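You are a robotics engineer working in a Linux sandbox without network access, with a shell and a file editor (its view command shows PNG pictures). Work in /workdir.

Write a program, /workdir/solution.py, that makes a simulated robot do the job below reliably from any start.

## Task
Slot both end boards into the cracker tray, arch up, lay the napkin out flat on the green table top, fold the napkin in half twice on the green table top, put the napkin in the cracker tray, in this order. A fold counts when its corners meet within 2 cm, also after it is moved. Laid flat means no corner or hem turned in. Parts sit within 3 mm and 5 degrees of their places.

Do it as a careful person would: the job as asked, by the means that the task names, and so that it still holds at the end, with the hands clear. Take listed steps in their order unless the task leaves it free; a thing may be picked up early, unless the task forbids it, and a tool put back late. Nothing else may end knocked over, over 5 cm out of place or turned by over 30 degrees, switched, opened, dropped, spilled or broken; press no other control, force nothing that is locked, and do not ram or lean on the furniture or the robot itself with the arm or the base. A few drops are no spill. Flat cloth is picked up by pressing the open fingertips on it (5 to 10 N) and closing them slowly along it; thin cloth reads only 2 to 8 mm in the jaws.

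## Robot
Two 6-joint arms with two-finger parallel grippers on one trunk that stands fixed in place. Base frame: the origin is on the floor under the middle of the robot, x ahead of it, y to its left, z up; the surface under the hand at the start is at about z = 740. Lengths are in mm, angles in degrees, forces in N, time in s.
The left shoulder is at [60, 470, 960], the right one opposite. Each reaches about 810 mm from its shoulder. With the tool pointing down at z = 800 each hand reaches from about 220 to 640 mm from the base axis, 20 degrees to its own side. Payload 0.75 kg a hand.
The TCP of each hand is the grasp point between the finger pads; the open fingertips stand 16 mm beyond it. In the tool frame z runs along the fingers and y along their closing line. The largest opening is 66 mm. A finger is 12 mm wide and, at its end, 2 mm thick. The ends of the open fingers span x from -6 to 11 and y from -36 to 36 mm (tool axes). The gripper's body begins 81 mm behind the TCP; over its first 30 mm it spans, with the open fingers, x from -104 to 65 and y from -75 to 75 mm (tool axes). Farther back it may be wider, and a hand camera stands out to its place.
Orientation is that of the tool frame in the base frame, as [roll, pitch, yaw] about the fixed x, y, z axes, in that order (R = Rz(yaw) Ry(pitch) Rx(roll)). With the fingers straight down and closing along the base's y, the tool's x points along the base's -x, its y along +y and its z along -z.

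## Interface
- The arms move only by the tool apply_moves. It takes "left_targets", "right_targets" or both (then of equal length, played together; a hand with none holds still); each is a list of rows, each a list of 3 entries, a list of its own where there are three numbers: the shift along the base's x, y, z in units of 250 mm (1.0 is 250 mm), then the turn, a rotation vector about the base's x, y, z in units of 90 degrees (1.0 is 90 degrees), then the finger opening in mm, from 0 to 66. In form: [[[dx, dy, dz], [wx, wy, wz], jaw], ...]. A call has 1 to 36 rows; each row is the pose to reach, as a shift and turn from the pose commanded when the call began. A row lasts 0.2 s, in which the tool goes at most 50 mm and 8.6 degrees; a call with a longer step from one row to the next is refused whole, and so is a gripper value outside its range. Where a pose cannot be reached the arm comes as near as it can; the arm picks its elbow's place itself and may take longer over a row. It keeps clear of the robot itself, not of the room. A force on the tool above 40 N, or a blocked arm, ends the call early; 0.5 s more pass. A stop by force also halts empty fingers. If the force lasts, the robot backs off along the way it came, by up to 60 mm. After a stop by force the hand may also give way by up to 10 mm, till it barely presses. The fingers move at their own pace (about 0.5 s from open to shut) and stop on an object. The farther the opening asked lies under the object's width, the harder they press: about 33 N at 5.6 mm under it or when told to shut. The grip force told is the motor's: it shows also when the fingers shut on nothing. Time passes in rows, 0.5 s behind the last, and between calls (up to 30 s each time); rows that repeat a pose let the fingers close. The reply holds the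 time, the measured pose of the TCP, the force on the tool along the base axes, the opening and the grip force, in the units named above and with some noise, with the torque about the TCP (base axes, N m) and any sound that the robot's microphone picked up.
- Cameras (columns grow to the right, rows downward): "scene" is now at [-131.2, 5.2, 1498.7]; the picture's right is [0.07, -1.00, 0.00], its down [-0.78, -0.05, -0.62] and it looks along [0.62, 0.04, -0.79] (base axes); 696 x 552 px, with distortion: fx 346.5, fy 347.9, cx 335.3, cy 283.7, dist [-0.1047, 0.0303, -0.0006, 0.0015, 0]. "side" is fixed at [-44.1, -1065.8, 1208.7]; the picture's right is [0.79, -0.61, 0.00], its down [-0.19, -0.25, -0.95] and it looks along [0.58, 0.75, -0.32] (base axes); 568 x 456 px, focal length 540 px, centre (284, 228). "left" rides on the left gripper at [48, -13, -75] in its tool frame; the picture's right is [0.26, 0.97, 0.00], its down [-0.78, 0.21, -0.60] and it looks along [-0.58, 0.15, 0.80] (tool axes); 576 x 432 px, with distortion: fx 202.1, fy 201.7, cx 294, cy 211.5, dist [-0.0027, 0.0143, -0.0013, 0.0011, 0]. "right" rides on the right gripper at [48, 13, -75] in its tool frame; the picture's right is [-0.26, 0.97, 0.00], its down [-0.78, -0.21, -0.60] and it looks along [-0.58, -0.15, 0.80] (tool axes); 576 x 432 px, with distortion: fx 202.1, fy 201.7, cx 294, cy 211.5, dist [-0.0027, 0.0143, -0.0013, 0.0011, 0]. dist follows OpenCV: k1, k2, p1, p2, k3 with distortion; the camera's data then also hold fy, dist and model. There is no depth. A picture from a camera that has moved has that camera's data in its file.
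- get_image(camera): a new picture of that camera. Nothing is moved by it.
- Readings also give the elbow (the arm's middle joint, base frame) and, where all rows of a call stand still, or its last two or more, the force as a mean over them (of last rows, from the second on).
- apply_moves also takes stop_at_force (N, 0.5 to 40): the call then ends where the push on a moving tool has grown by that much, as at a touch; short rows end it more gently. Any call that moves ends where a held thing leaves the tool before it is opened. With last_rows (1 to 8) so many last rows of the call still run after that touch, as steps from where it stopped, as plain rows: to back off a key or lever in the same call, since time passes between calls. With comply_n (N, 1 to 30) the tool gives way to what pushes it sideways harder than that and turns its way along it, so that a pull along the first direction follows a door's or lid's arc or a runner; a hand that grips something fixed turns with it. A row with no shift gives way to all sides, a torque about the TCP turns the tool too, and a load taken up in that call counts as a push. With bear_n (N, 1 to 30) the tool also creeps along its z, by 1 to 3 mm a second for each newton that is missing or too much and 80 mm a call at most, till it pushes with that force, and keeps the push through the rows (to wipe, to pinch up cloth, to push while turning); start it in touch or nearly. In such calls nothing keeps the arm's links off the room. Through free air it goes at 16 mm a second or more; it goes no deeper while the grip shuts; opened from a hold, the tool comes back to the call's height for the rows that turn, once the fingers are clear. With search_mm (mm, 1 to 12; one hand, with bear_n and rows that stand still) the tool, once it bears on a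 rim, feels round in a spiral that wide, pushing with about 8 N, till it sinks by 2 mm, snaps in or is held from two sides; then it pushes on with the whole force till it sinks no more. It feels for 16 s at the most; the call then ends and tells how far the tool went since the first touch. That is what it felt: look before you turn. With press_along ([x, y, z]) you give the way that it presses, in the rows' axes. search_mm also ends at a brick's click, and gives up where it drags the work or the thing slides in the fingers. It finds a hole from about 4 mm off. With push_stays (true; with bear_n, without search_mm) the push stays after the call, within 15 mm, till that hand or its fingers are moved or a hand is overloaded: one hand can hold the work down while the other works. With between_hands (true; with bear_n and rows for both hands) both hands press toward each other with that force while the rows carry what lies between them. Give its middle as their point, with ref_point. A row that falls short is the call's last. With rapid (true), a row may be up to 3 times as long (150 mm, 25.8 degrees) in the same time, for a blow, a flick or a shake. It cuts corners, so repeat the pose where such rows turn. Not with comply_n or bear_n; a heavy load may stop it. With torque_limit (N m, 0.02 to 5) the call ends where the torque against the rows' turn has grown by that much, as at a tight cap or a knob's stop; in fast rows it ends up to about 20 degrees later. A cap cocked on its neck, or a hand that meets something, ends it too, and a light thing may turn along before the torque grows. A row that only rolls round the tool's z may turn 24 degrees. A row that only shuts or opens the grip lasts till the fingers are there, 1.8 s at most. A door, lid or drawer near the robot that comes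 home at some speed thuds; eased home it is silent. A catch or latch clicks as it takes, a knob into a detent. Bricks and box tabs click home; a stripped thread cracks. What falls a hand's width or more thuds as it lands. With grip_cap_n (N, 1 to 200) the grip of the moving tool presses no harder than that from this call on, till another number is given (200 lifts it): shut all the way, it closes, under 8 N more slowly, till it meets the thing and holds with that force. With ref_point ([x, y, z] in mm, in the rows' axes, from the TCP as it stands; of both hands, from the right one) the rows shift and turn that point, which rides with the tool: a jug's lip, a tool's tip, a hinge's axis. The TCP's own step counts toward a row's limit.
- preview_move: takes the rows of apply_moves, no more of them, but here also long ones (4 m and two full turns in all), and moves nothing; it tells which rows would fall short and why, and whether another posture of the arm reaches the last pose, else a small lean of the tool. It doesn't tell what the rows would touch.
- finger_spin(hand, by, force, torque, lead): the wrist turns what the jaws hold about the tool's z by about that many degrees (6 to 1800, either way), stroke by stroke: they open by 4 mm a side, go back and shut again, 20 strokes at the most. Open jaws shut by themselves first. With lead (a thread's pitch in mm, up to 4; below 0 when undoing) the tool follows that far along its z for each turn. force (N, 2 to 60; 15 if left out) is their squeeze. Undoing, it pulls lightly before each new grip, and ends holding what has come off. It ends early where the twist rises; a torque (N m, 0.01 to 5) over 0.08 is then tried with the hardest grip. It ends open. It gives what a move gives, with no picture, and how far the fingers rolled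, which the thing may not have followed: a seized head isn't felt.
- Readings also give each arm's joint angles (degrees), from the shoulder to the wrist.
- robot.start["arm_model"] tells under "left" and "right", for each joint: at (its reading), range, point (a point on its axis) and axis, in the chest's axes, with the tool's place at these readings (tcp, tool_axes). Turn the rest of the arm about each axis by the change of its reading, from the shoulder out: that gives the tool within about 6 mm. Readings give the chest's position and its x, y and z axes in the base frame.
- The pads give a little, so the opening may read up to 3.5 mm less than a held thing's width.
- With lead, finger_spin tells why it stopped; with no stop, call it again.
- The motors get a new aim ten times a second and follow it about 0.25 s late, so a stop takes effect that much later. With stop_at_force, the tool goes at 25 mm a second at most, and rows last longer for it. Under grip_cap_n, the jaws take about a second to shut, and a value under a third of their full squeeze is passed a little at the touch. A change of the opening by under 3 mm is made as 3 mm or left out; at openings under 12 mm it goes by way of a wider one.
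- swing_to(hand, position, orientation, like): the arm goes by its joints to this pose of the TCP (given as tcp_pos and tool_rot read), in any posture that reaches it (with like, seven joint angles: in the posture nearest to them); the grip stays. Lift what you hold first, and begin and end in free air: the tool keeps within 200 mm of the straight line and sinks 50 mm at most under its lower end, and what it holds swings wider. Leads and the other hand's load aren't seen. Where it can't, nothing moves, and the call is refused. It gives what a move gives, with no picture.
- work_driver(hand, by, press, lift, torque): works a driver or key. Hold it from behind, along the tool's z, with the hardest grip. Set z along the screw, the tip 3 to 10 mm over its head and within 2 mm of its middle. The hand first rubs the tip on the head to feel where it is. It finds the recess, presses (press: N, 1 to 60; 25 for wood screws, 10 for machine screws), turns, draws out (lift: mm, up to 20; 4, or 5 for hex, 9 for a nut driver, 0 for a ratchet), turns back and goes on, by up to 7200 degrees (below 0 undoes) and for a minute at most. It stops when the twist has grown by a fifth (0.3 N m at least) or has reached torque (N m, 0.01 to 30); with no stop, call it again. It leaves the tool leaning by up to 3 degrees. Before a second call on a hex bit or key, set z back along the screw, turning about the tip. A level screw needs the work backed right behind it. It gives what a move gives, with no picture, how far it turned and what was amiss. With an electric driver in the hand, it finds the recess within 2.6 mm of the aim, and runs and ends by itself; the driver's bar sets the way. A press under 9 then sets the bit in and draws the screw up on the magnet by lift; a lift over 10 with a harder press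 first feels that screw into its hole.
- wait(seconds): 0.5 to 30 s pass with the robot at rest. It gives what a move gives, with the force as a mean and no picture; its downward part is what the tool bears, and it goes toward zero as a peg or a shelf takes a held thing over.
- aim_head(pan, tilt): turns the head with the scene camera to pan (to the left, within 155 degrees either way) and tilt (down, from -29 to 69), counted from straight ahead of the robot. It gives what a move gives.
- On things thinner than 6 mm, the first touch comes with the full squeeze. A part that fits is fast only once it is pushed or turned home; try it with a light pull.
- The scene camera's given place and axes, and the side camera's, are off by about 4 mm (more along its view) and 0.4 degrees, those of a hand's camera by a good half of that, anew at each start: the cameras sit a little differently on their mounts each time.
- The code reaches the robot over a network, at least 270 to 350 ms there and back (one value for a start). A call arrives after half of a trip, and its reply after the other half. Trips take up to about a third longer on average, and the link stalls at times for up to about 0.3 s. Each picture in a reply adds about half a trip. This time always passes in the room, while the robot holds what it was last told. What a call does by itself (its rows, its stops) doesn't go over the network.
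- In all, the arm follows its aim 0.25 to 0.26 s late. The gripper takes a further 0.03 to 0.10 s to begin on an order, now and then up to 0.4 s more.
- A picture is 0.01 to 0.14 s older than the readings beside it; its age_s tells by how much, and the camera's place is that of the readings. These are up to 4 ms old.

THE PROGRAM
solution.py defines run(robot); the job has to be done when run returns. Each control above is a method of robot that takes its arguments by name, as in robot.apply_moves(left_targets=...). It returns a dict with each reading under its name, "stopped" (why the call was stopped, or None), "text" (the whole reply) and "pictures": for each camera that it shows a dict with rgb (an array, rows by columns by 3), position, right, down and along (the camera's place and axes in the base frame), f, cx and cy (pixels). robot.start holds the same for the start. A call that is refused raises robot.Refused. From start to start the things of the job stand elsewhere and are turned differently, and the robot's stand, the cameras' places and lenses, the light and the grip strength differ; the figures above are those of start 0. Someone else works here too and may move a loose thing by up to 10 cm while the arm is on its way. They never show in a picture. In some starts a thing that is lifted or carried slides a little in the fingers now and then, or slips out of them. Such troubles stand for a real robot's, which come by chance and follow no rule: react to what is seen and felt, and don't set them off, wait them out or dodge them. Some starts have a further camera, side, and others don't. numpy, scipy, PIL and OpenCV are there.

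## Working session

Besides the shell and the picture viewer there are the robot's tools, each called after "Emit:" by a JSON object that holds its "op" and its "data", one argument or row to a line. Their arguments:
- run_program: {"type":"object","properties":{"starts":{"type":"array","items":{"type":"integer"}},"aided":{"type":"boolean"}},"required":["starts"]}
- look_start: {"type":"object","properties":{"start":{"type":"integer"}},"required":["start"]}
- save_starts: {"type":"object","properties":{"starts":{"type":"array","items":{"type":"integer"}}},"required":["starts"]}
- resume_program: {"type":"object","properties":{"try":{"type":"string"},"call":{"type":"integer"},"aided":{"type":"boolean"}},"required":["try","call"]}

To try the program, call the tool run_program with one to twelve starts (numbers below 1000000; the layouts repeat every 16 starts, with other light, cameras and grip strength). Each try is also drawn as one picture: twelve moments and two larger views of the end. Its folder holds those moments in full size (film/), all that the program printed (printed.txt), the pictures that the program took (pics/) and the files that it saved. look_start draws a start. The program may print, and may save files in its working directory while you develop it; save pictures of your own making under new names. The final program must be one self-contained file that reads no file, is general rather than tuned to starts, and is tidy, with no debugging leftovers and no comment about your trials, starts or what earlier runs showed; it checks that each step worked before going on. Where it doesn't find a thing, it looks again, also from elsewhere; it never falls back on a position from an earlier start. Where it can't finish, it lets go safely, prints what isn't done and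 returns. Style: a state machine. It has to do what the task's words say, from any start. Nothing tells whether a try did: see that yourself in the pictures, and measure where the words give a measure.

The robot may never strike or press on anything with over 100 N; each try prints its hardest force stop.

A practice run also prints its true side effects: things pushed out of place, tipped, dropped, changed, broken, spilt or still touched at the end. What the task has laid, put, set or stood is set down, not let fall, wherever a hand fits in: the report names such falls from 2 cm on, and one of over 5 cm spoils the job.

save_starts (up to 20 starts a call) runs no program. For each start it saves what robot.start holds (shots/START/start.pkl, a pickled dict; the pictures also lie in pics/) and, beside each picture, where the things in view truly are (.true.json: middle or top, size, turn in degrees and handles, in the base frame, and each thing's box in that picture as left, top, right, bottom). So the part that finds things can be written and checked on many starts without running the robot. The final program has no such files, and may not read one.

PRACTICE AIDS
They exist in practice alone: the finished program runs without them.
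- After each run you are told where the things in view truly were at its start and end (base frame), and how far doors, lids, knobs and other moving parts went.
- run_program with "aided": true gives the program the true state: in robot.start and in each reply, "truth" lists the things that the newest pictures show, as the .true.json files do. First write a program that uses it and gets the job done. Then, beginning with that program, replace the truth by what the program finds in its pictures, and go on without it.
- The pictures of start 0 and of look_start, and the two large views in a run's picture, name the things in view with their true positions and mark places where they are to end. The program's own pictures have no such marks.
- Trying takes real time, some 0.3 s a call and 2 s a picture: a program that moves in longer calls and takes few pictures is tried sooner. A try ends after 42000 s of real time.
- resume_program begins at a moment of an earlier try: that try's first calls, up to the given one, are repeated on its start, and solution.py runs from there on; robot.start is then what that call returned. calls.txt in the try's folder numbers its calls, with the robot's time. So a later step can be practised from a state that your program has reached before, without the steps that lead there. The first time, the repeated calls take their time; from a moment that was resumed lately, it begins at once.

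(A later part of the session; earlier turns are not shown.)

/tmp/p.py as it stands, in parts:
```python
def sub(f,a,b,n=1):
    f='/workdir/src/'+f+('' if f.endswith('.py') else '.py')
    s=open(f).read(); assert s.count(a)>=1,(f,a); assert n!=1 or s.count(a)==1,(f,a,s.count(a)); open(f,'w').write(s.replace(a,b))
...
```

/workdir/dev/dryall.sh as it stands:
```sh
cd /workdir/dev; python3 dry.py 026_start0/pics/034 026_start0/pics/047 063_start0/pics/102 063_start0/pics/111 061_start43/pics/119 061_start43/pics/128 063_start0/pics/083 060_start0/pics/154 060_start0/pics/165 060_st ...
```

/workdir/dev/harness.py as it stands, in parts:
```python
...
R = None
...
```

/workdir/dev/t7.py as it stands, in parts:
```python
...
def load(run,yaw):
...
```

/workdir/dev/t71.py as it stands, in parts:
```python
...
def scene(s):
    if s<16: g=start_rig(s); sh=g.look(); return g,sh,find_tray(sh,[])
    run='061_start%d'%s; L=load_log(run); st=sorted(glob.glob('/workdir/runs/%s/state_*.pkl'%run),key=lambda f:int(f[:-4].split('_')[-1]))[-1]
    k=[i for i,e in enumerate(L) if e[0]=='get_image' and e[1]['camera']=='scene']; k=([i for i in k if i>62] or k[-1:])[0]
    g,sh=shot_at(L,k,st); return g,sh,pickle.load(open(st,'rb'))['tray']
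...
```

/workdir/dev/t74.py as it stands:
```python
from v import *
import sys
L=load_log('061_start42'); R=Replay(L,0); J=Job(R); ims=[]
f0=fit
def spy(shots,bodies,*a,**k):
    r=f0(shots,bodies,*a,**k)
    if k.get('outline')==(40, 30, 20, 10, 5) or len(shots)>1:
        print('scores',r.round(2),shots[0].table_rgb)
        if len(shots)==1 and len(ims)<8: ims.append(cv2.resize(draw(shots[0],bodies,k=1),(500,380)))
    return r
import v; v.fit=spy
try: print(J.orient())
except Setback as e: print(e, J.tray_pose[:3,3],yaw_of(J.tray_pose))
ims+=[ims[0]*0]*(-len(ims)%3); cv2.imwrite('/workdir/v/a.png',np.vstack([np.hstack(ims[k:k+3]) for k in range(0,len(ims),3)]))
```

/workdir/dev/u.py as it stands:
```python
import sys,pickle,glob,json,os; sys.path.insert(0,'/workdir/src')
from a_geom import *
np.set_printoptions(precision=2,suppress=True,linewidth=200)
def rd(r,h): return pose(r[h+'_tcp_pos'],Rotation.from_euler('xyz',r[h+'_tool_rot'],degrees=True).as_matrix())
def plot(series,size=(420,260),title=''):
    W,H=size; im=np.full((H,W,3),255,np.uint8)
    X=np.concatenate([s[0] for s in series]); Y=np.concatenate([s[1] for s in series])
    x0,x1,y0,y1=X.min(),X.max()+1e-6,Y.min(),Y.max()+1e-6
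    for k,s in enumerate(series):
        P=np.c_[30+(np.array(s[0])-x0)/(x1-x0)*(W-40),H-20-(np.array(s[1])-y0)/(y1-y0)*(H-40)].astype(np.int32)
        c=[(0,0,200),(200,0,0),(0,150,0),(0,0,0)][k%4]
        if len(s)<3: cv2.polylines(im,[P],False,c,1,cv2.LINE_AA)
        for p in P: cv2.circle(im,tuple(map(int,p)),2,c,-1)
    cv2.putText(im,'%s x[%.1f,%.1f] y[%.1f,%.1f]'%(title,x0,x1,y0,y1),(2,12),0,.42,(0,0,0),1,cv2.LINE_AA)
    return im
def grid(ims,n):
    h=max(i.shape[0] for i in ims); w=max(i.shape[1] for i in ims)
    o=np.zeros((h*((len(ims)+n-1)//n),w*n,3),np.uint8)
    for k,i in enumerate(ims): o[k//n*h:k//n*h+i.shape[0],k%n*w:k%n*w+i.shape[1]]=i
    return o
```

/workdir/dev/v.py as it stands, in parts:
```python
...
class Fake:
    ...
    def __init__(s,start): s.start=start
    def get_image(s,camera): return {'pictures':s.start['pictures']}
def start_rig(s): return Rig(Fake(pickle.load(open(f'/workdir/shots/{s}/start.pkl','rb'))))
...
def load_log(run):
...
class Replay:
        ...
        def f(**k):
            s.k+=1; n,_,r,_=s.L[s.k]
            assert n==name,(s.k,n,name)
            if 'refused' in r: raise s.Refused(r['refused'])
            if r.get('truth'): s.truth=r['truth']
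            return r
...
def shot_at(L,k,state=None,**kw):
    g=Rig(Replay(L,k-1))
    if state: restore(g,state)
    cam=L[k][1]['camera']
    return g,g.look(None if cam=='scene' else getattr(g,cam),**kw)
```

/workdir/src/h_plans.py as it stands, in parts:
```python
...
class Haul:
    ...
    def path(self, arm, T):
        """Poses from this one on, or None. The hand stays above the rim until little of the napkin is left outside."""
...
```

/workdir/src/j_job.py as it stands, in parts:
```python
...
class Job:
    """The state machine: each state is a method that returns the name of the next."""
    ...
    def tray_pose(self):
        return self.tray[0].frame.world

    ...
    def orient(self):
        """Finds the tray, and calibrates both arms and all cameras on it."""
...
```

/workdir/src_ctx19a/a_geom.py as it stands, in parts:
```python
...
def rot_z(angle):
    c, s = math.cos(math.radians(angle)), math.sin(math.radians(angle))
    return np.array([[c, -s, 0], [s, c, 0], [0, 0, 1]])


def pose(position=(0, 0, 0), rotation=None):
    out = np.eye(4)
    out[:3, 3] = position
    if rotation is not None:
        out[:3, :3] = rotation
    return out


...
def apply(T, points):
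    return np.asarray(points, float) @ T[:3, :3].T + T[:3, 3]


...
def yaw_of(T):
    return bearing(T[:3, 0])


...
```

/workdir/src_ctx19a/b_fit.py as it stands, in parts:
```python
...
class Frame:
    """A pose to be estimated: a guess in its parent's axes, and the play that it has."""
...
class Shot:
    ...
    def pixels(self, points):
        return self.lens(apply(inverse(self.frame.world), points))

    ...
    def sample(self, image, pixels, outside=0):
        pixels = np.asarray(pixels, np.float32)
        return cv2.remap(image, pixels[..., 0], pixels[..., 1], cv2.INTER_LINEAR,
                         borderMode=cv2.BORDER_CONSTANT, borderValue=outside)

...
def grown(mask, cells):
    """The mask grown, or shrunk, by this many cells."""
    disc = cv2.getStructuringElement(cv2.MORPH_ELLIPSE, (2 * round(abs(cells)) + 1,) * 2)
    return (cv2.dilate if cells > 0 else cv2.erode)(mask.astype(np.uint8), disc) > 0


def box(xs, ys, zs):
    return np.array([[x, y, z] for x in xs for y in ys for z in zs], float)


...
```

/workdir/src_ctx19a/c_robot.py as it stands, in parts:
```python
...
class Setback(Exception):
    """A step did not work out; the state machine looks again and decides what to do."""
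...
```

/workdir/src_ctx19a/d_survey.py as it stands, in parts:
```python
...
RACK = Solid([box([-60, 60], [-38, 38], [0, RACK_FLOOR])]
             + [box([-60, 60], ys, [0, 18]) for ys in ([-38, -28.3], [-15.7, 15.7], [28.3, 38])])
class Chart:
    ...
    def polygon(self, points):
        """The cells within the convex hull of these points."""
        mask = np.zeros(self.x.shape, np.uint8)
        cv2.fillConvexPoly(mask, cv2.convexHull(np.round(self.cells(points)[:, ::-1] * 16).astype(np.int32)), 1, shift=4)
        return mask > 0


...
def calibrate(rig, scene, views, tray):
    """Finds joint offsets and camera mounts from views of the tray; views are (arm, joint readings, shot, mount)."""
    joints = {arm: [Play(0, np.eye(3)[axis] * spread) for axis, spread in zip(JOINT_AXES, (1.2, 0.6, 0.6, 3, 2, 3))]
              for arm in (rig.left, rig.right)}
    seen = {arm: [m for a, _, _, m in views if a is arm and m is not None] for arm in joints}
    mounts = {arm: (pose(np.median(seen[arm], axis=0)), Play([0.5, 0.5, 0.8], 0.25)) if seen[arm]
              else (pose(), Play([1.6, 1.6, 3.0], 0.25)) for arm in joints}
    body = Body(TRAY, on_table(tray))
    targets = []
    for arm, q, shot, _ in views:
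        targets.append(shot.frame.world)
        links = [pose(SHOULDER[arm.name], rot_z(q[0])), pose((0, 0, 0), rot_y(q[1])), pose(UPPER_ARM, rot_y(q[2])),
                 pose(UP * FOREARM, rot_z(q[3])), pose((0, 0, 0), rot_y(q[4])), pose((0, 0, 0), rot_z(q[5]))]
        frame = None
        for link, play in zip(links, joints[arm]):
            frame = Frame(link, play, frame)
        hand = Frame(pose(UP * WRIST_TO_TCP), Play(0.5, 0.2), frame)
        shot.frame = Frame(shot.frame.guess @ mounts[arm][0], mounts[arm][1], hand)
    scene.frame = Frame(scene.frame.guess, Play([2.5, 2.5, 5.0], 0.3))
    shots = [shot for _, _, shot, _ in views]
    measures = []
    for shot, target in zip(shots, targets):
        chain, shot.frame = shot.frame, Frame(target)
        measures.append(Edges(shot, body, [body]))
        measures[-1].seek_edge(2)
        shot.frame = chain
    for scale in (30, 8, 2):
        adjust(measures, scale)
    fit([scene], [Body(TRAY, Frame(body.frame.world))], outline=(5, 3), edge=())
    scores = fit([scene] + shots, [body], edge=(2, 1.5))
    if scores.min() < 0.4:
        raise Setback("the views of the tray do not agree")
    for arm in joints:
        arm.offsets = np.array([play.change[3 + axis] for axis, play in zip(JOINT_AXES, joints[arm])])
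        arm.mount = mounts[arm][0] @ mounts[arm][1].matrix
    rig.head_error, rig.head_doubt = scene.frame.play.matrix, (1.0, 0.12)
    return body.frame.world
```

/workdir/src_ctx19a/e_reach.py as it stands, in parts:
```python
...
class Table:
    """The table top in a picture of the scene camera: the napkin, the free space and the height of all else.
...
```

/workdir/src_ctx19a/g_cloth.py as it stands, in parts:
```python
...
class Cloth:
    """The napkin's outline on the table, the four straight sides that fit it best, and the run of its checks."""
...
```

View /workdir/v/a.png

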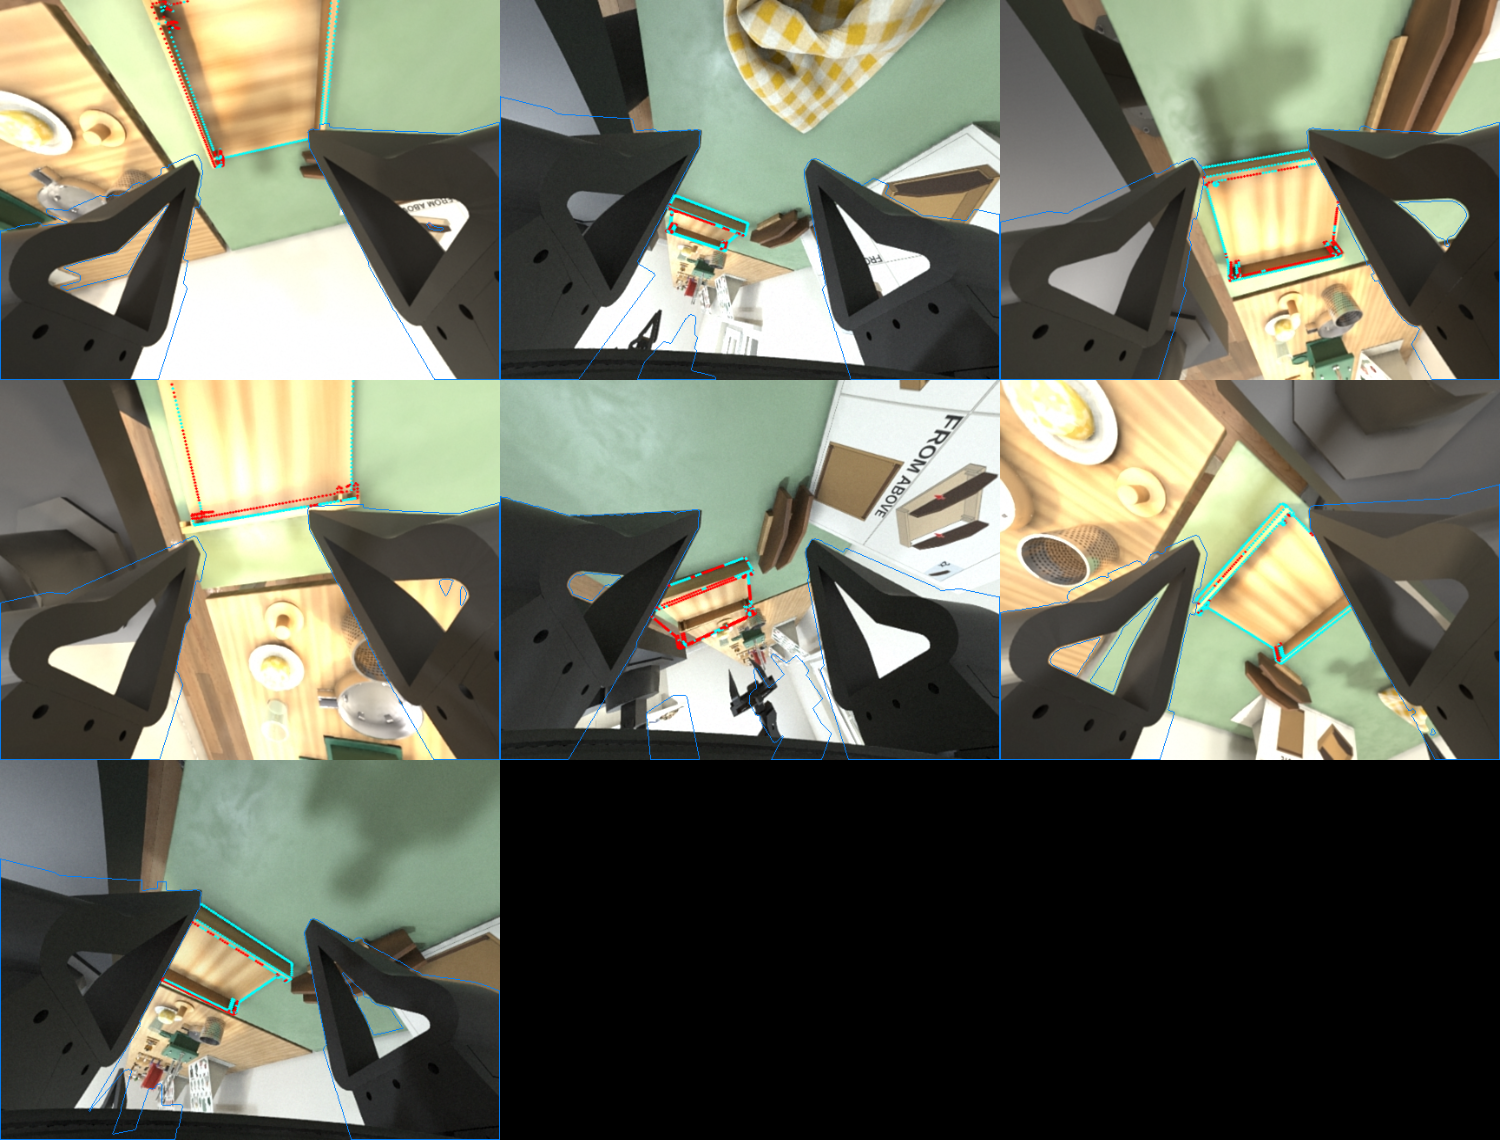

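```bash
cd /workdir; cat src/b_fit.py
```

```text
# ---------------------------------------------------------------- pictures and fitting of solid models

class Play:
    """An unknown small shift and turn, and how large (mm, degrees) it may be."""

    def __init__(self, shift=0.0, twist=0.0):
        self.spread = np.maximum(np.r_[np.broadcast_to(shift, 3), np.broadcast_to(twist, 3)], 1e-3)
        self.change, self.error = np.zeros(6), self.spread

    @property
    def matrix(self):
        return pose(self.change[:3], turn(self.change[3:]))


class Frame:
    """A pose to be estimated: a guess in its parent's axes, and the play that it has."""

    def __init__(self, guess, play=None, parent=None):
        self.guess, self.play, self.parent = guess, play, parent

    @property
    def local(self):
        return self.guess if self.play is None else self.guess @ self.play.matrix

    @property
    def world(self):
        return self.local if self.parent is None else self.parent.world @ self.local

    def chain(self):
        """This frame and its ancestors, as far as they have play."""
        return [self] * (self.play is not None) + ([] if self.parent is None else self.parent.chain())


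class Shot:
    """One picture, its lens and the frame of its camera."""

    def __init__(self, picture, frame):
        self.frame = frame
        self.rgb = np.asarray(picture["rgb"], np.float32)
        self.focal = np.array([picture["f"], picture.get("fy", picture["f"])], float)
        self.centre = np.array([picture["cx"], picture["cy"]], float)
        self.dist = np.asarray(picture.get("dist", np.zeros(5)), float)
        self.hand = None
        self.hidden = np.zeros(self.rgb.shape[:2], np.uint8)
        self.smooth = cv2.GaussianBlur(self.rgb, (0, 0), 0.7)
        log = np.log(self.smooth + 4)
        red, yellow, light = log[..., 0] - log[..., 1], log[..., 1] - log[..., 2], self.smooth[..., 1]
        lit = light > 45
        green = lit & (red < np.percentile(red[lit], 2) + 0.07) if lit.any() else ~lit
        self.table_rgb = np.median(self.smooth[green], axis=0)
        self.red = red - np.median(red[green])
        self.yellow = yellow - np.median(yellow[green])
        self.light = light / np.median(light[green])

    def lens(self, local):
        """Pixels of points given in the camera's axes."""
        x, y = (local[..., :2] / np.maximum(local[..., 2:], 1.0)).T
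        k1, k2, p1, p2, _ = self.dist
        r = np.minimum(x * x + y * y, 3.5)
        k = 1 + k1 * r + k2 * r * r
        bent = [x * k + 2 * p1 * x * y + p2 * (r + 2 * x * x), y * k + 2 * p2 * x * y + p1 * (r + 2 * y * y)]
        return np.array(bent).T * self.focal + self.centre

    def pixels(self, points):
        return self.lens(apply(inverse(self.frame.world), points))

    def rays(self, pixels):
        K = np.array([[self.focal[0], 0, self.centre[0]], [0, self.focal[1], self.centre[1]], [0, 0, 1]])
        flat = cv2.undistortPoints(np.asarray(pixels, float).reshape(-1, 1, 2), K, self.dist)[:, 0]
        return np.c_[flat, np.ones(len(flat))] @ self.frame.world[:3, :3].T

    def on_level(self, pixels, z=TABLE_Z):
        eye, rays = self.frame.world[:3, 3], self.rays(pixels)
        return eye + rays * ((z - eye[2]) / np.minimum(rays[:, 2], -1e-3))[:, None]

    def sample(self, image, pixels, outside=0):
        pixels = np.asarray(pixels, np.float32)
        return cv2.remap(image, pixels[..., 0], pixels[..., 1], cv2.INTER_LINEAR,
                         borderMode=cv2.BORDER_CONSTANT, borderValue=outside)

    def clear(self, pixels):
        """Which of these pixels lie in the picture and are not covered by the robot."""
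        return self.sample(self.hidden, pixels, 255) == 0

    def hide(self, points, margin):
        """Marks the outline of a convex part of the robot as covered."""
        local = apply(inverse(self.frame.world), points)
        ahead, behind = local[local[:, 2] > 12], local[local[:, 2] <= 12]
        if not len(ahead):
            return
        local = np.vstack([ahead] + [a + (behind - a) * (a[2] - 12) / (a[2] - behind[:, 2:]) for a in ahead])
        hull = cv2.convexHull(np.clip(self.lens(local), -30000, 30000).astype(np.int32))
        cv2.fillConvexPoly(self.hidden, hull, 255)
        cv2.polylines(self.hidden, [hull], True, 255, 2 * margin)

    def trim_hidden(self):
        """Frees the marked pixels that plainly do not show the robot's dark grey."""
        red = cv2.GaussianBlur(self.red, (0, 0), 1.0)
        grey = (self.hidden > 0) & ((np.abs(red - 0.16) < 0.115) | (self.light < 0.13))
        self.hidden &= 255 * grown(grown(grey, -2), 5).astype(np.uint8)


def grown(mask, cells):
    """The mask grown, or shrunk, by this many cells."""
    disc = cv2.getStructuringElement(cv2.MORPH_ELLIPSE, (2 * round(abs(cells)) + 1,) * 2)
    return (cv2.dilate if cells > 0 else cv2.erode)(mask.astype(np.uint8), disc) > 0


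def box(xs, ys, zs):
    return np.array([[x, y, z] for x in xs for y in ys for z in zs], float)


class Solid:
    """A union of convex parts, with points spread along its edges."""

    def __init__(self, parts, pitch=5.0, above=-np.inf):
        self.parts, self.planes, ends = parts, [], []
        for part in parts:
            hull = spatial.ConvexHull(part)
            self.planes.append(np.unique(hull.equations.round(6), axis=0))
            for i, others in enumerate(hull.neighbors):
                for j in others:
                    if j > i and hull.equations[i, :3] @ hull.equations[j, :3] < 0.995:
                        ends.append(part[np.intersect1d(hull.simplices[i], hull.simplices[j])])
        points, along = [], []
        for a, b in ends:
            length = np.linalg.norm(b - a)
            count = max(int(length / pitch), 2 if length > 7 else 1)
            points += [a + (b - a) * (k + 0.5) / count for k in range(count)]
            along += [unit(b - a)] * count
        points, along = np.array(points), np.array(along)
        first = np.array([unit(np.cross(a, [0.31, 0.57, 0.76])) for a in along])
        filled = sum(self.distance(points + 0.2 * (math.cos(a) * first + math.sin(a) * np.cross(along, first))) < 0
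                     for a in np.arange(48) * math.pi / 24 + 0.01) / 48
        ridge = (filled < 0.485) & (points[:, 2] > above)
        self.points, self.along = points[ridge], along[ridge]

    def distance(self, points):
        """How far, at least, each point lies outside the solid."""
        return np.min([(points @ p[:, :3].T + p[:, 3]).max(axis=1) for p in self.planes], axis=0)

    def depth(self, eye, rays):
        """For each ray the multiple of it at which it enters the solid (inf where it misses)."""
        nearest = np.full(len(rays), np.inf)
        for planes in self.planes:
            rate = rays @ planes[:, :3].T
            rate[np.abs(rate) < 1e-9] = 1e-9
            cross = -(planes[:, :3] @ eye + planes[:, 3]) / rate
            enter = np.where(rate < 0, cross, 0).max(axis=1)
            leave = np.where(rate > 0, cross, np.inf).min(axis=1)
            nearest = np.where(enter < leave, np.minimum(nearest, enter), nearest)
        return nearest


class Body:
    """A solid at a frame."""

    def __init__(self, solid, frame):
        self.solid, self.frame = solid, frame

    def depth(self, eye, rays):
        back = inverse(self.frame.world)
        return self.solid.depth(apply(back, eye), rays @ back[:3, :3].T)

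    def clearance(self, points):
        return self.solid.distance(apply(inverse(self.frame.world), points)).min()


class Edges:
    """The edge points of a body that one picture can show, and where the picture has them."""

    def __init__(self, shot, body, scene):
        self.shot, self.body = shot, body
        T, camera = body.frame.world, shot.frame.world
        points, eye = apply(T, body.solid.points), camera[:3, 3]
        along = body.solid.along @ T[:3, :3].T
        rays, at = points - eye, shot.pixels(points)
        tangent = shot.pixels(points + along) - at
        stretch = np.linalg.norm(tangent, axis=1)
        keep = (rays @ camera[:3, 2] > 15) & shot.clear(at[None])[0]
        keep &= stretch > 0.25 * shot.focal[0] / np.linalg.norm(rays, axis=1)
        keep &= np.min([b.depth(eye, rays) for b in scene], axis=0) > 1 - 0.6 / np.linalg.norm(rays, axis=1)
        self.local, self.at = body.solid.points[keep], at[keep]
        self.tangent = tangent[keep] / stretch[keep, None]
        self.normal = self.tangent[:, ::-1] * [1, -1]
        self.density = np.minimum(stretch[keep] * 2.5, 1.0)
        self.scene, self.found, self.weight = scene, self.at, np.zeros(len(self.at))

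    def profiles(self, image, steps):
        spots = self.at[:, None] + steps[None, :, None] * self.normal[:, None]
        values = sum(self.shot.sample(image, spots + k * self.tangent[:, None]) for k in (-1, 0, 1)) / 3
        return values, self.shot.clear(spots)

    def seek_outline(self, reach, likeness):
        """Finds where the outline leaves the body's colour."""
        eye = self.shot.frame.world[:3, 3]
        free = [np.isinf(np.min([b.depth(eye, self.shot.rays(self.at + side * 2.0 * self.normal))
                                 for b in self.scene], axis=0)) for side in (1, -1)]
        self.normal = self.normal * np.where(free[0], 1, -1)[:, None]
        steps = np.arange(-reach - 3, reach + 3.1)
        values, clear = self.profiles(likeness, steps)
        drop = ndimage.correlate1d(values, np.array([1, 1, 1, 0, -1, -1, -1]) / 3, axis=1)
        drop = np.where(ndimage.minimum_filter1d(clear, 7, axis=1), drop, 0)[:, 3:-3]
        best = np.argmax(drop * (1 - 0.4 * (steps[3:-3] / reach) ** 2), axis=1)
        self.found = self.at + steps[3:-3][best, None] * self.normal
        self.weight = (free[0] != free[1]) * (drop[np.arange(len(best)), best] > 0.35) * self.density

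    def seek_edge(self, reach):
        """Finds the nearest clear step in colour or brightness."""
        steps = np.arange(-reach - 1.0, reach + 1.01, 0.5)
        values, clear = self.profiles(self.shot.smooth, steps)
        step = (values[:, 2:] - values[:, :-2]) / (np.median(values[..., 1], axis=1)[:, None, None] + 30)
        size = np.sqrt(step.mean(axis=2) ** 2 + 4 * (step[..., 0] - step[..., 1]) ** 2)
        left, mid, right = size[:, :-2], size[:, 1:-1], size[:, 2:]
        peak = (mid > left) & (mid >= right) & ndimage.minimum_filter1d(clear, 5, axis=1)[:, 2:-2]
        offset = steps[2:-2] + 0.25 * (right - left) / np.maximum(2 * mid - left - right, 1e-6)
        score = np.where(peak, np.sqrt(mid) / (1 + (offset / (0.6 * reach)) ** 2), 0)
        rows, best = np.arange(len(score)), np.argmax(score, axis=1)
        self.found = self.at + np.where(peak, offset, 0)[rows, best, None] * self.normal
        self.weight = peak[rows, best] * np.clip((mid[rows, best] - 0.015) / 0.05, 0, 1) * self.density

    def misses(self):
        at = self.shot.pixels(apply(self.body.frame.world, self.local))
        return np.sum((at - self.found) * self.normal, axis=1)

    def agreement(self, within=0.8):
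        """The share of the edge points that the picture confirms."""
        hit = (self.weight > 0.3 * self.density) & (np.abs(self.misses()) < within)
        return float(np.sum(hit * self.density) / max(np.sum(self.density), 12.0))

    def slopes(self, plays):
        """How the misses change with the plays."""
        points = apply(self.body.frame.world, self.local)
        at = self.shot.pixels(points)
        pull = np.stack([np.sum((self.shot.pixels(points + 0.1 * e) - at) * self.normal, axis=1) / 0.1
                         for e in np.eye(3)], axis=1)
        J = np.zeros((len(points), 6 * len(plays)))
        for sign, chain in ((1, self.body.frame.chain()), (-1, self.shot.frame.chain())):
            for frame in chain:
                k, T = 6 * plays.index(frame.play), frame.world
                J[:, k:k + 3] += sign * pull @ T[:3, :3] @ turn(frame.play.change[3:]).T
                J[:, k + 3:k + 6] += sign * np.radians(np.cross(points - T[:3, 3], pull) @ T[:3, :3])
        return J


def adjust(measures, scale):
    """Takes up the plays so that the measures' misses (of about this size in pixels) get least."""
    plays = list(dict.fromkeys(f.play for m in measures for f in m.shot.frame.chain() + m.body.frame.chain()))
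    if not plays:
        return
    prior = 1 / np.concatenate([p.spread for p in plays]) ** 2
    for _ in range(4):
        H, g = np.diag(prior), prior * np.concatenate([p.change for p in plays])
        for measure in measures:
            miss, J = measure.misses(), measure.slopes(plays)
            weight = measure.weight / (1 + (miss / scale) ** 2) ** 2 / (1.5 * scale) ** 2
            H, g = H + J.T @ (J * weight[:, None]), g + J.T @ (weight * miss)
        doubt = np.linalg.inv(H)
        for play, step, error in zip(plays, (doubt @ g).reshape(-1, 6), np.sqrt(np.diag(doubt)).reshape(-1, 6)):
            play.change, play.error = play.change - step, error


def wood_likeness(shot):
    return np.clip((shot.red - 0.10) / 0.18, 0, 1)


def board_likeness(shot):
    return wood_likeness(shot) * np.clip((0.8 - shot.light) / 0.25, 0, 1)


def finger_likeness(shot):
    return np.clip((0.62 - shot.light) / 0.25, 0, 1)


def fit(shots, bodies, others=(), outline=(), edge=(3, 2, 1.5), likeness=wood_likeness):
    """Fits the bodies to the pictures: first by their outlines, then by all edges, within these reaches."""
    scene, measures = list(bodies) + list(others), []
    for coarse, reach in [(True, r) for r in outline] + [(False, r) for r in edge]:
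        measures = [m for m in (Edges(s, b, scene) for s in shots for b in bodies) if len(m.at)]
        for measure in measures:
            if coarse:
                measure.seek_outline(reach, likeness(measure.shot))
            else:
                measure.seek_edge(reach)
        adjust(measures, reach * (0.6 if coarse else 0.4))
    found = {(m.shot, m.body): m.agreement() for m in measures}
    return np.array([[found.get((s, b), 0.0) for b in bodies] for s in shots])
```

```bash
cd /workdir; cat dev/p.py; cat > /tmp/ed8.py <<'E'
import sys; sys.path.insert(0,'/workdir/dev')
from p import *
sub('d_survey.py','''    targets = []
    for arm, q, shot, _ in views:
        targets.append(shot.frame.world)
''','''    shots = [shot for _, _, shot, _ in views]
    singly = [shot.frame for shot in shots]
    for arm, q, shot, _ in views:
''')
sub('d_survey.py','''    shots = [shot for _, _, shot, _ in views]
    measures = []
    for shot, target in zip(shots, targets):
        chain, shot.frame = shot.frame, Frame(target)
''','''    measures = []
    for shot, frame in zip(shots, singly):
        chain, shot.frame = shot.frame, Frame(frame.world)
''')
sub('d_survey.py','''    if scores.min() < 0.4:
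        raise Setback("the views of the tray do not agree")
''','''    if scores.min() < 0.45:
        kept = [view for view, score in zip(views, scores[1:]) if score > scores[1:].min()]
        if len(kept) < 4:
            raise Setback("the views of the tray do not agree")
        for shot, frame in zip(shots, singly):
            shot.frame = frame
        return calibrate(rig, scene, kept, tray)
''')
E
python3 /tmp/ed8.py; cd dev; python3 t74.py | tail -18; python3 - <<'E'
from v import *
L=load_log('061_start42'); R=Replay(L,0); J=Job(R)
J.orient(); print(J.tray_pose[:3,3],yaw_of(J.tray_pose),J.left.offsets.round(1),J.right.offsets.round(1)); print([t for t in R.truth if 'tray' in t['name']][:1])
E
```

```text
def sub(f,a,b,n=1):
    f='/workdir/src/'+f+('' if f.endswith('.py') else '.py')
    s=open(f).read(); assert s.count(a)>=1,(f,a); assert n!=1 or s.count(a)==1,(f,a,s.count(a)); open(f,'w').write(s.replace(a,b))
def between(f,a,b,new):
    f='/workdir/src/'+f+('' if f.endswith('.py') else '.py')
    s=open(f).read(); i=s.index(a); j=s.index(b,i) if b else len(s); open(f,'w').write(s[:i]+new+s[j:])
 [0.36]
 [0.71]
 [0.62]
 [0.6 ]
 [0.67]
 [0.76]] [122.42 134.27 104.25]
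scores [[0.87]
 [0.7 ]
 [0.59]
 [0.36]
 [0.87]
 [0.76]] [122.42 134.27 104.25]
scores [[0.86]
 [0.7 ]
 [0.65]
 [0.92]
 [0.76]] [122.42 134.27 104.25]
fetch_board
[ 353.65 -333.    740.  ] 86.39541312985286 [-0.  -0.2  0.1 -0.4  1.  -9.2] [ 1.2 -0.4 -0.5 -1.4  1.   0.8]
[{'name': 'cracker tray', 'centre': [358.0, -330.0, 761.0], 'size': [250.0, 256.0, 42.0], 'yaw': -94.0, 'tilt': 0, 'foot_top_z': [740.0, 782.0]}]
```

```bash
cd /workdir; cat src/e_reach.py; cat dev/t70.py
```

```text
# ---------------------------------------------------------------- the table at one look, and where the hands can go

PLATFORM_X, PLATFORM_TOP, NEAREST_TOUCH, LOW_THINGS = 176.0, 828.0, 230.0, 68.0
DOWN = [0.0, 0.0, -1.0]
WIDE_GAP, PINCH_GAP, STROKE_GAP = 66.0, 46.0, 12.0


def tip_pose(point, yaw, lean=0.0, toward=None):
    """Like tool_pose, for the point between the fingertips."""
    return tool_pose(point, yaw, lean, toward) @ pose([-PAD_X, 0, -TIP])


def touch_pose(point, yaw, lean, toward, gap):
    """Like tool_pose, for the lowest part of the fingertips."""
    T = tool_pose((0, 0, 0), yaw, lean, toward)
    return shifted(T, point - touch_of(T, gap))


def touch_of(T, gap=0.0):
    ends = apply(T, box([-1.0, 9.4], [-gap / 2, gap / 2], [TIP]))
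    return ends[ends[:, 2] < ends[:, 2].min() + 0.3].mean(axis=0)


def tip_of(T):
    return apply(T, [PAD_X, 0, TIP])


def tilt_of(T):
    """By how many degrees the fingertip on the tool's +y side stands higher than the other."""
    return math.degrees(math.asin(T[2, 1]))


def about_tips(T, swing):
    """The pose turned about its fingertips by a rotation vector."""
    return pose(tip_of(T) + turn(swing) @ (T[:3, 3] - tip_of(T)), turn(swing) @ T[:3, :3])


def tipped(T, angle):
    """The pose with its tilt grown by this angle."""
    return about_tips(T, unit(np.cross(T[:3, 1], UP)) * angle)


def hand_points(gap):
    """Points on the outside of the hand behind the fingertips, in the tool's axes."""
    half, carriers = gap / 2, min(gap / 2 + 56, 75)
    return np.vstack([box([-8, 16], [-half - 11, half + 11], [-5]), box([-17, 23], [-half - 24, half + 24], [-30]),
                      box([-25, 31], [-carriers, 0, carriers], [-48]), box([70], [-25, 0, 25], [-72, -110]),
                      box([-35, -20, 15, 32, 47, 62], [-76, -38, 0, 38, 76], [-78]), box([-35, 62], [-76, 0, 76], [-110]),
                      box([-88, -70, -52], [-35, 0, 35], [-92]), box([-106], [-35, 0, 35], [-92, -130, -170, -215])])


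def depth_in(mask):
    """For each cell, how many cells it lies inside the mask; below 0 outside."""
    return ndimage.distance_transform_edt(mask) - ndimage.distance_transform_edt(~mask)


def cloth_mask(shot, chart, z, allowed):
    """The chart's cells that the gingham covers: its yellow checks and what is not green round them."""
    pixels = chart.pixels(shot, z)
    red, yellow, light = (shot.sample(image, pixels) for image in (shot.red, shot.yellow, shot.light))
    other = (red > 0.095) & (red < 0.42) & (light * np.exp(red) > 0.8) & shot.clear(pixels) & allowed
    checks = other & (yellow > 0.3)
    pale = other & (red < 0.24) & (light > 0.7)
    near = 18 / chart.cell
    other = grown(grown(other, 2), -2)
    parts = patches(grown(checks & grown(pale, near), 1.9 * near) & grown(other, -2))
    if not parts:
        return None
    core = max(parts, key=lambda part: np.sum(part & checks))
    if np.sum(core & checks) * chart.cell ** 2 < 250:
        return None
    return ndimage.binary_fill_holes(grown(core, 3) & other)


class Table:
    """The table top in a picture of the scene camera: the napkin, the free space and the height of all else.

    The top is seen from x = near on; its edge may lie nearer, hidden by the robot's platform.
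    """

    def __init__(self, shot, tray):
        self.chart = chart = Chart((60, 960), (-760, 760), 2.0)
        green, top = table_region(shot, chart)
        pixels = chart.pixels(shot, TABLE_Z)
        light, self.yellow = shot.sample(shot.light, pixels), shot.sample(shot.yellow, pixels)
        self.red = shot.sample(shot.rgb[..., 0], pixels) / shot.table_rgb[0]
        lit = (green & (light > 0.8)).sum(axis=1)
        self.near = chart.x[np.argmax(lit > 0.45 * np.maximum(green.sum(axis=1), 200)), 0]
        hidden = shot.on_level(shot.pixels([[PLATFORM_X, 0, PLATFORM_TOP]]))[0, 0]
        self.edge = self.near + 8 if self.near > hidden + 18 else hidden - 12
        top &= chart.x >= self.near
        rim = apply(tray, box([-127, 127], [-130, 130], [0, 45]))
        beside = ~chart.polygon(np.vstack([rim, shot.on_level(shot.pixels(rim))]))
        self.cloth = cloth_mask(shot, chart, TABLE_Z + 1, grown(top, 12) & beside)
        self.stowed = cloth_mask(shot, chart, TABLE_Z + 14, chart.polygon(apply(tray, box([-104, 104], [-104, 104], [0]))))
        over = cloth_mask(shot, chart, TABLE_Z + WALL_TOP, chart.polygon(apply(tray, box([-170, 170], [-170, 170], [0]))))
        ring = chart.polygon(rim) & ~grown(chart.polygon(rim), -3)
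        self.draped = over is not None and np.sum(over & ring) > 40
        free = green | ~shot.clear(pixels) | (False if self.cloth is None else grown(self.cloth, 4))
        free = grown(grown(free, 4), -4) & beside & top
        front = (chart.x < self.near + 8) & (chart.y < chart.y[top].max() - 10)
        self.berth = chart.cell * depth_in(free | front & beside)
        depth = chart.cell * ndimage.distance_transform_edt(~(free | front))
        paper = grown(grown(~free & (self.yellow < -0.09) & (light > 0.85), -3), 24)
        height = np.where(paper | ~top, np.minimum(3.3 * depth, 280), np.minimum(8 * depth, LOW_THINGS))
        height[~beside] = WALL_TOP
        along, aside = np.abs(apply(inverse(tray), chart.place(np.moveaxis(np.indices(height.shape), 0, -1)))[..., :2]).transpose(2, 0, 1)
        arch = TRAY_FLOOR + np.interp(along, [50, BOARD_HALF], [BOARD_HEIGHT, 36])
        height = np.select([(along < BOARD_HALF) & (np.abs(aside - SLOT_Y) < 4), (along < 112) & (aside < 131), (along < 129) & (aside < 132)],
                           [arch, TRAY_FLOOR, WALL_TOP], height)
        height[chart.x < PLATFORM_X] = PLATFORM_TOP - TABLE_Z
        self.height = TABLE_Z + ndimage.maximum_filter(height, 7)

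    def at(self, image, points):
        cells = np.clip(self.chart.cells(points).round().astype(int), 0, np.array(image.shape) - 1)
        return image[cells[..., 0], cells[..., 1]]

    def admits(self, T, gap):
        """Whether a hand at this pose keeps clear of the table and of what stands on it."""
        points = apply(T, hand_points(gap))
        return np.all(points[:, 2] > self.at(self.height, points) + 4)

    def crowding(self, points, margin, front):
        """By how many mm each set of points comes too near to other things, and reaches over this front line."""
        return (np.maximum(margin - self.at(self.berth, points).min(axis=-1), 0),
                np.maximum(front - points[..., 0].min(axis=-1), 0))

    def bears(self, arm, T, gap):
        """The arm's slack for setting the fingertips down in this pose; below 0 if it cannot."""
        if tip_of(T)[0] < max(NEAREST_TOUCH, self.near + 4):
            return -1.0
        slack = min(arm.slack(T), arm.slack(shifted(T, UP * 45))) - 3
        return slack if slack < 0 or self.admits(T, gap) else -1.0

    def stances(self, arm, point, along, gap=PINCH_GAP, level=0.0):
        """(cost, pose) for both open fingertips on the table about a point, closing along a bearing."""
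        found = []
        for yaw, lean in itertools.product((along + 90, along - 90), range(-45, 46, 5)):
            T = touch_pose(np.array([point[0], point[1], TABLE_Z + level]), yaw, lean, yaw, gap)
            slack = self.bears(arm, T, gap)
            if slack > 0:
                found.append(((lean / 25) ** 2 + effort(arm, T, slack), T))
        return found

    def holds(self, arm, point, yaw, last, twist):
        """(cost, pose) for the shut fingertips at a point in the air, as upright as may be, coming from the last pose."""
        found, outward = [], bearing(np.asarray(point) - SHOULDER[arm.name])
        roll, low = arm.joints(last)[5], point[2] < TABLE_Z + 25
        leans = [(0, 0, 0)] + [(0, lean, outward + side) for lean in range(8, 81, 8)
                               for side in (0, -35, 35, -70, 70, -120, 120, 180) if abs(side) < 60 or lean < 40]
        leans += [(off, lean, yaw + off + side) for lean in range(6, 49, 6) for side in (0, 180)
                  for off in ({0, -twist, twist, -twist / 2, twist / 2} if low else (0,))]
        for off, lean, toward in leans:
            T = tip_pose(point, yaw + off, lean, toward)
            slack = arm.slack(T)
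            if slack > 4 and abs(arm.joints(T)[5] - roll) < 120 and self.admits(T, PINCH_GAP if low else STROKE_GAP):
                found.append((lean / 30 + abs(off) / 40 + apart(T, last)[1] / 60 + max(14 - slack, 0) / 4
                              + 2 * (low and askew(T)), T))
        return found

    def carry(self, start, stations, twist=0.0):
        """Paths of poses from the start poses through stations (per arm: fingertip point and yaw), or None."""
        paths, last = {arm: [] for arm in start}, start
        for station in stations:
            found = best_together({arm: self.holds(arm, *station[arm], last[arm], twist) for arm in start}, 12)
            if found is None or any(arm.slack(blend(last[arm], T, part)) < 1
                                    for arm, T in found[1].items() for part in (0.25, 0.5, 0.75)):
                return None
            last = found[1]
            for arm, T in last.items():
                paths[arm].append(T)
        return paths

    def strokes(self, arm, points, spin=0.0):
        """(cost, path) for fingertips that slide over the table through these points while they turn by this angle."""
        found, outward = [], bearing(max(np.subtract(points, SHOULDER[arm.name]), key=np.linalg.norm))
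        for off, lean, side in itertools.product((0, -40, 40, -80, 80), range(0, 55, 9), (0, -45, 45, 180)):
            path, slack = [], 90.0 if lean or not side else -1.0
            for point, part in zip(points, np.linspace(-0.5, 0.5, len(points))):
                if slack > 0:
                    path.append(touch_pose(point, outward + 180 + off + part * spin, lean, outward + side, STROKE_GAP))
                    slack = min(slack, self.bears(arm, path[-1], STROKE_GAP))
            if slack > 0 and arm.follows(path):
                found.append(((lean / 25) ** 2 + (off / 90) ** 2 + max(11 - slack, 0) / 6, path))
        return found


def effort(arm, T, slack):
    """A cost for a pose near the end of the arm's reach or of its wrist's roll."""
    return max(11 - slack, 0) / 6 + (max(abs(arm.joints(T)[5]) - 100, 0) / 50) ** 2


def askew(T):
    return abs(tilt_of(T)) > 0.6


def hands_apart(poses, gap):
    if len(poses) < 2:
        return True
    wrists = [apply(T, box([0], [0], [-115, -145, -175, -WRIST_TO_TCP])) for T in poses]
    bodies = [apply(T, hand_points(gap)) for T in poses]
    return math.dist(wrists[0][-1], wrists[1][-1]) > 185 and all(spatial.distance.cdist(a, b).min() > least for a, b, least in (
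        (*bodies, 34), (wrists[0], bodies[1], 63), (wrists[1], bodies[0], 63)))


def best_together(options, gap):
    """The cheapest (cost, pose or path per arm) of each arm's options with which the hands keep apart, or None."""
    lists = [sorted(found, key=lambda option: option[0])[:24] for found in options.values()]
    for choice in sorted(itertools.product(*lists), key=lambda choice: sum(option[0] for option in choice)):
        if all(hands_apart(poses, gap) for poses in zip(*(np.reshape(option[1], (-1, 4, 4)) for option in choice))):
            return sum(option[0] for option in choice), {arm: option[1] for arm, option in zip(options, choice)}
    return None
from v import *
ims=[]
for run,k in (('061_start35',321),('061_start45',253),('061_start32',182),('061_start41',234),('061_start43',194)):
    L=load_log(run); st=sorted(glob.glob('/workdir/runs/%s/state_*.pkl'%run),key=lambda f:int(f[:-4].split('_')[-1]))[-1]
    g,sh=shot_at(L,k,st); tray=pickle.load(open(st,'rb'))['tray']
    c=sh.pixels(tray[None,:3,3]+UP*20)[0].astype(int)
    ims.append(cv2.resize(sh.rgb[c[1]-70:c[1]+70,c[0]-85:c[0]+85,::-1].astype(np.uint8),None,fx=3,fy=3,interpolation=cv2.INTER_CUBIC))
ims.append(ims[0]*0)
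cv2.imwrite('/workdir/v/a.png',np.vstack([np.hstack(ims[:3]),np.hstack(ims[3:])]))
```

```bash
cd /workdir/dev; cat > t75.py <<'E'
from v import *
ims=[]
for run,k in (('061_start35',321),('061_start45',253),('061_start32',182),('061_start41',234),('061_start43',194),('061_start35',105),('061_start35',121)):
    L=load_log(run); st=sorted(glob.glob('/workdir/runs/%s/state_*.pkl'%run),key=lambda f:int(f[:-4].split('_')[-1]))[-1]
    g,sh=shot_at(L,k,st); tray=pickle.load(open(st,'rb'))['tray']
    T=Table(sh,tray); print(run,k,'draped',T.draped,'stowed',T.stowed is not None and T.stowed.sum()*4,'cloth',T.cloth is not None and T.cloth.sum()*4)
    if k<130:
        im=cv2.resize(sh.rgb[:,:,::-1].astype(np.uint8),None,fx=1.3,fy=1.3)
        c=Cloth(T); cv2.polylines(im,[(sh.pixels(c.outline)*1.3).astype(np.int32)],True,(0,0,255),1); ims.append(im)
cv2.imwrite('/workdir/v/a.png',np.hstack(ims))
E
python3 t75.py
```

```text
061_start35 321 draped True stowed 31584 cloth False
061_start45 253 draped True stowed 33376 cloth False
061_start32 182 draped True stowed 36664 cloth False
061_start41 234 draped True stowed 40964 cloth False
061_start43 194 draped True stowed 40404 cloth False
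061_start35 105 draped False stowed False cloth 128112
061_start35 121 draped False stowed False cloth 120540
```

View /workdir/v/a.png

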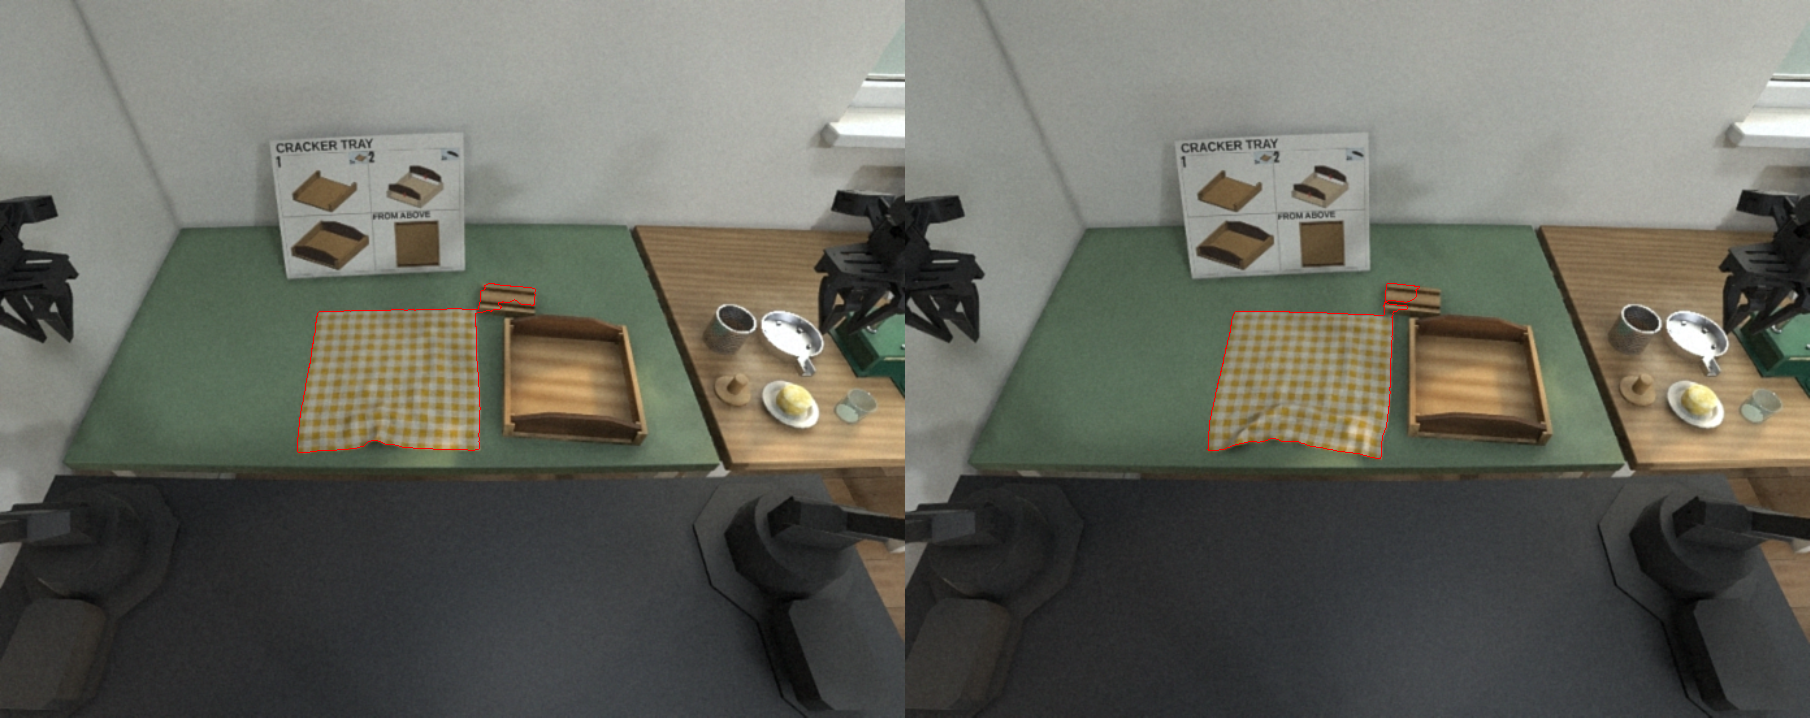

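```bash
cd /workdir
cd dev; cat > t76.py <<'E'
from v import *
import matplotlib; 
E
python3 -c "import matplotlib" ; cat > t76.py <<'E'
from v import *
ims=[]
for s in (32,33,35,36,38,39,40,41,43,45,47):
    run='061_start%d'%s; L=load_log(run); st=sorted(glob.glob('/workdir/runs/%s/state_*.pkl'%run),key=lambda f:int(f[:-4].split('_')[-1]))[-1]
    ks=[k for k,e in enumerate(L) if e[0]=='get_image' and e[1]['camera']=='scene']; k=ks[len(ks)//2] if s!=33 else ks[-1]
    g,sh=shot_at(L,k,st); tray=pickle.load(open(st,'rb'))['tray']; T=Table(sh,tray)
    rk=[t for t in L[k][2]['truth'] if 'rack' in t['name']][0]
    px=T.chart.pixels(sh,741); red,yel,lig=(sh.sample(i,px) for i in (sh.red,sh.yellow,sh.light))
    m=T.chart.polygon(apply(pose([*rk['centre'][:2],0],rot_z(rk['yaw'])),box([-50,50],[-25,25],[0]))+[15,0,0])
    tm=T.chart.polygon(apply(tray,box([-120,120],[-120,120],[0]))+[15,0,0])
    im=np.full((400,400,3),255,np.uint8)
    for mask,col in ((tm,(0,160,0)),(grown(T.cloth,-3),(255,0,0)),(m,(0,0,255))):
        for r,y in zip(red[mask][::2],yel[mask][::2]): cv2.circle(im,(int(r*500),int(400-(y+.3)*330)),0,col,-1)
    for r in (.095,.24,.42): cv2.line(im,(int(r*500),0),(int(r*500),400),(0,0,0))
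    for y in (0,.3): cv2.line(im,(0,int(400-(y+.3)*330)),(400,int(400-(y+.3)*330)),(0,0,0))
    cv2.putText(im,str(s),(330,30),0,1,(0,0,0)); ims.append(im)
ims+=[ims[0]*0]*(-len(ims)%4); cv2.imwrite('/workdir/v/a.png',np.vstack([np.hstack(ims[k:k+4]) for k in range(0,len(ims),4)]))
E
python3 t76.py
```

```text
Traceback (most recent call last):
  File "<string>", line 1, in <module>
    import matplotlib
ModuleNotFoundError: No module named 'matplotlib'
```

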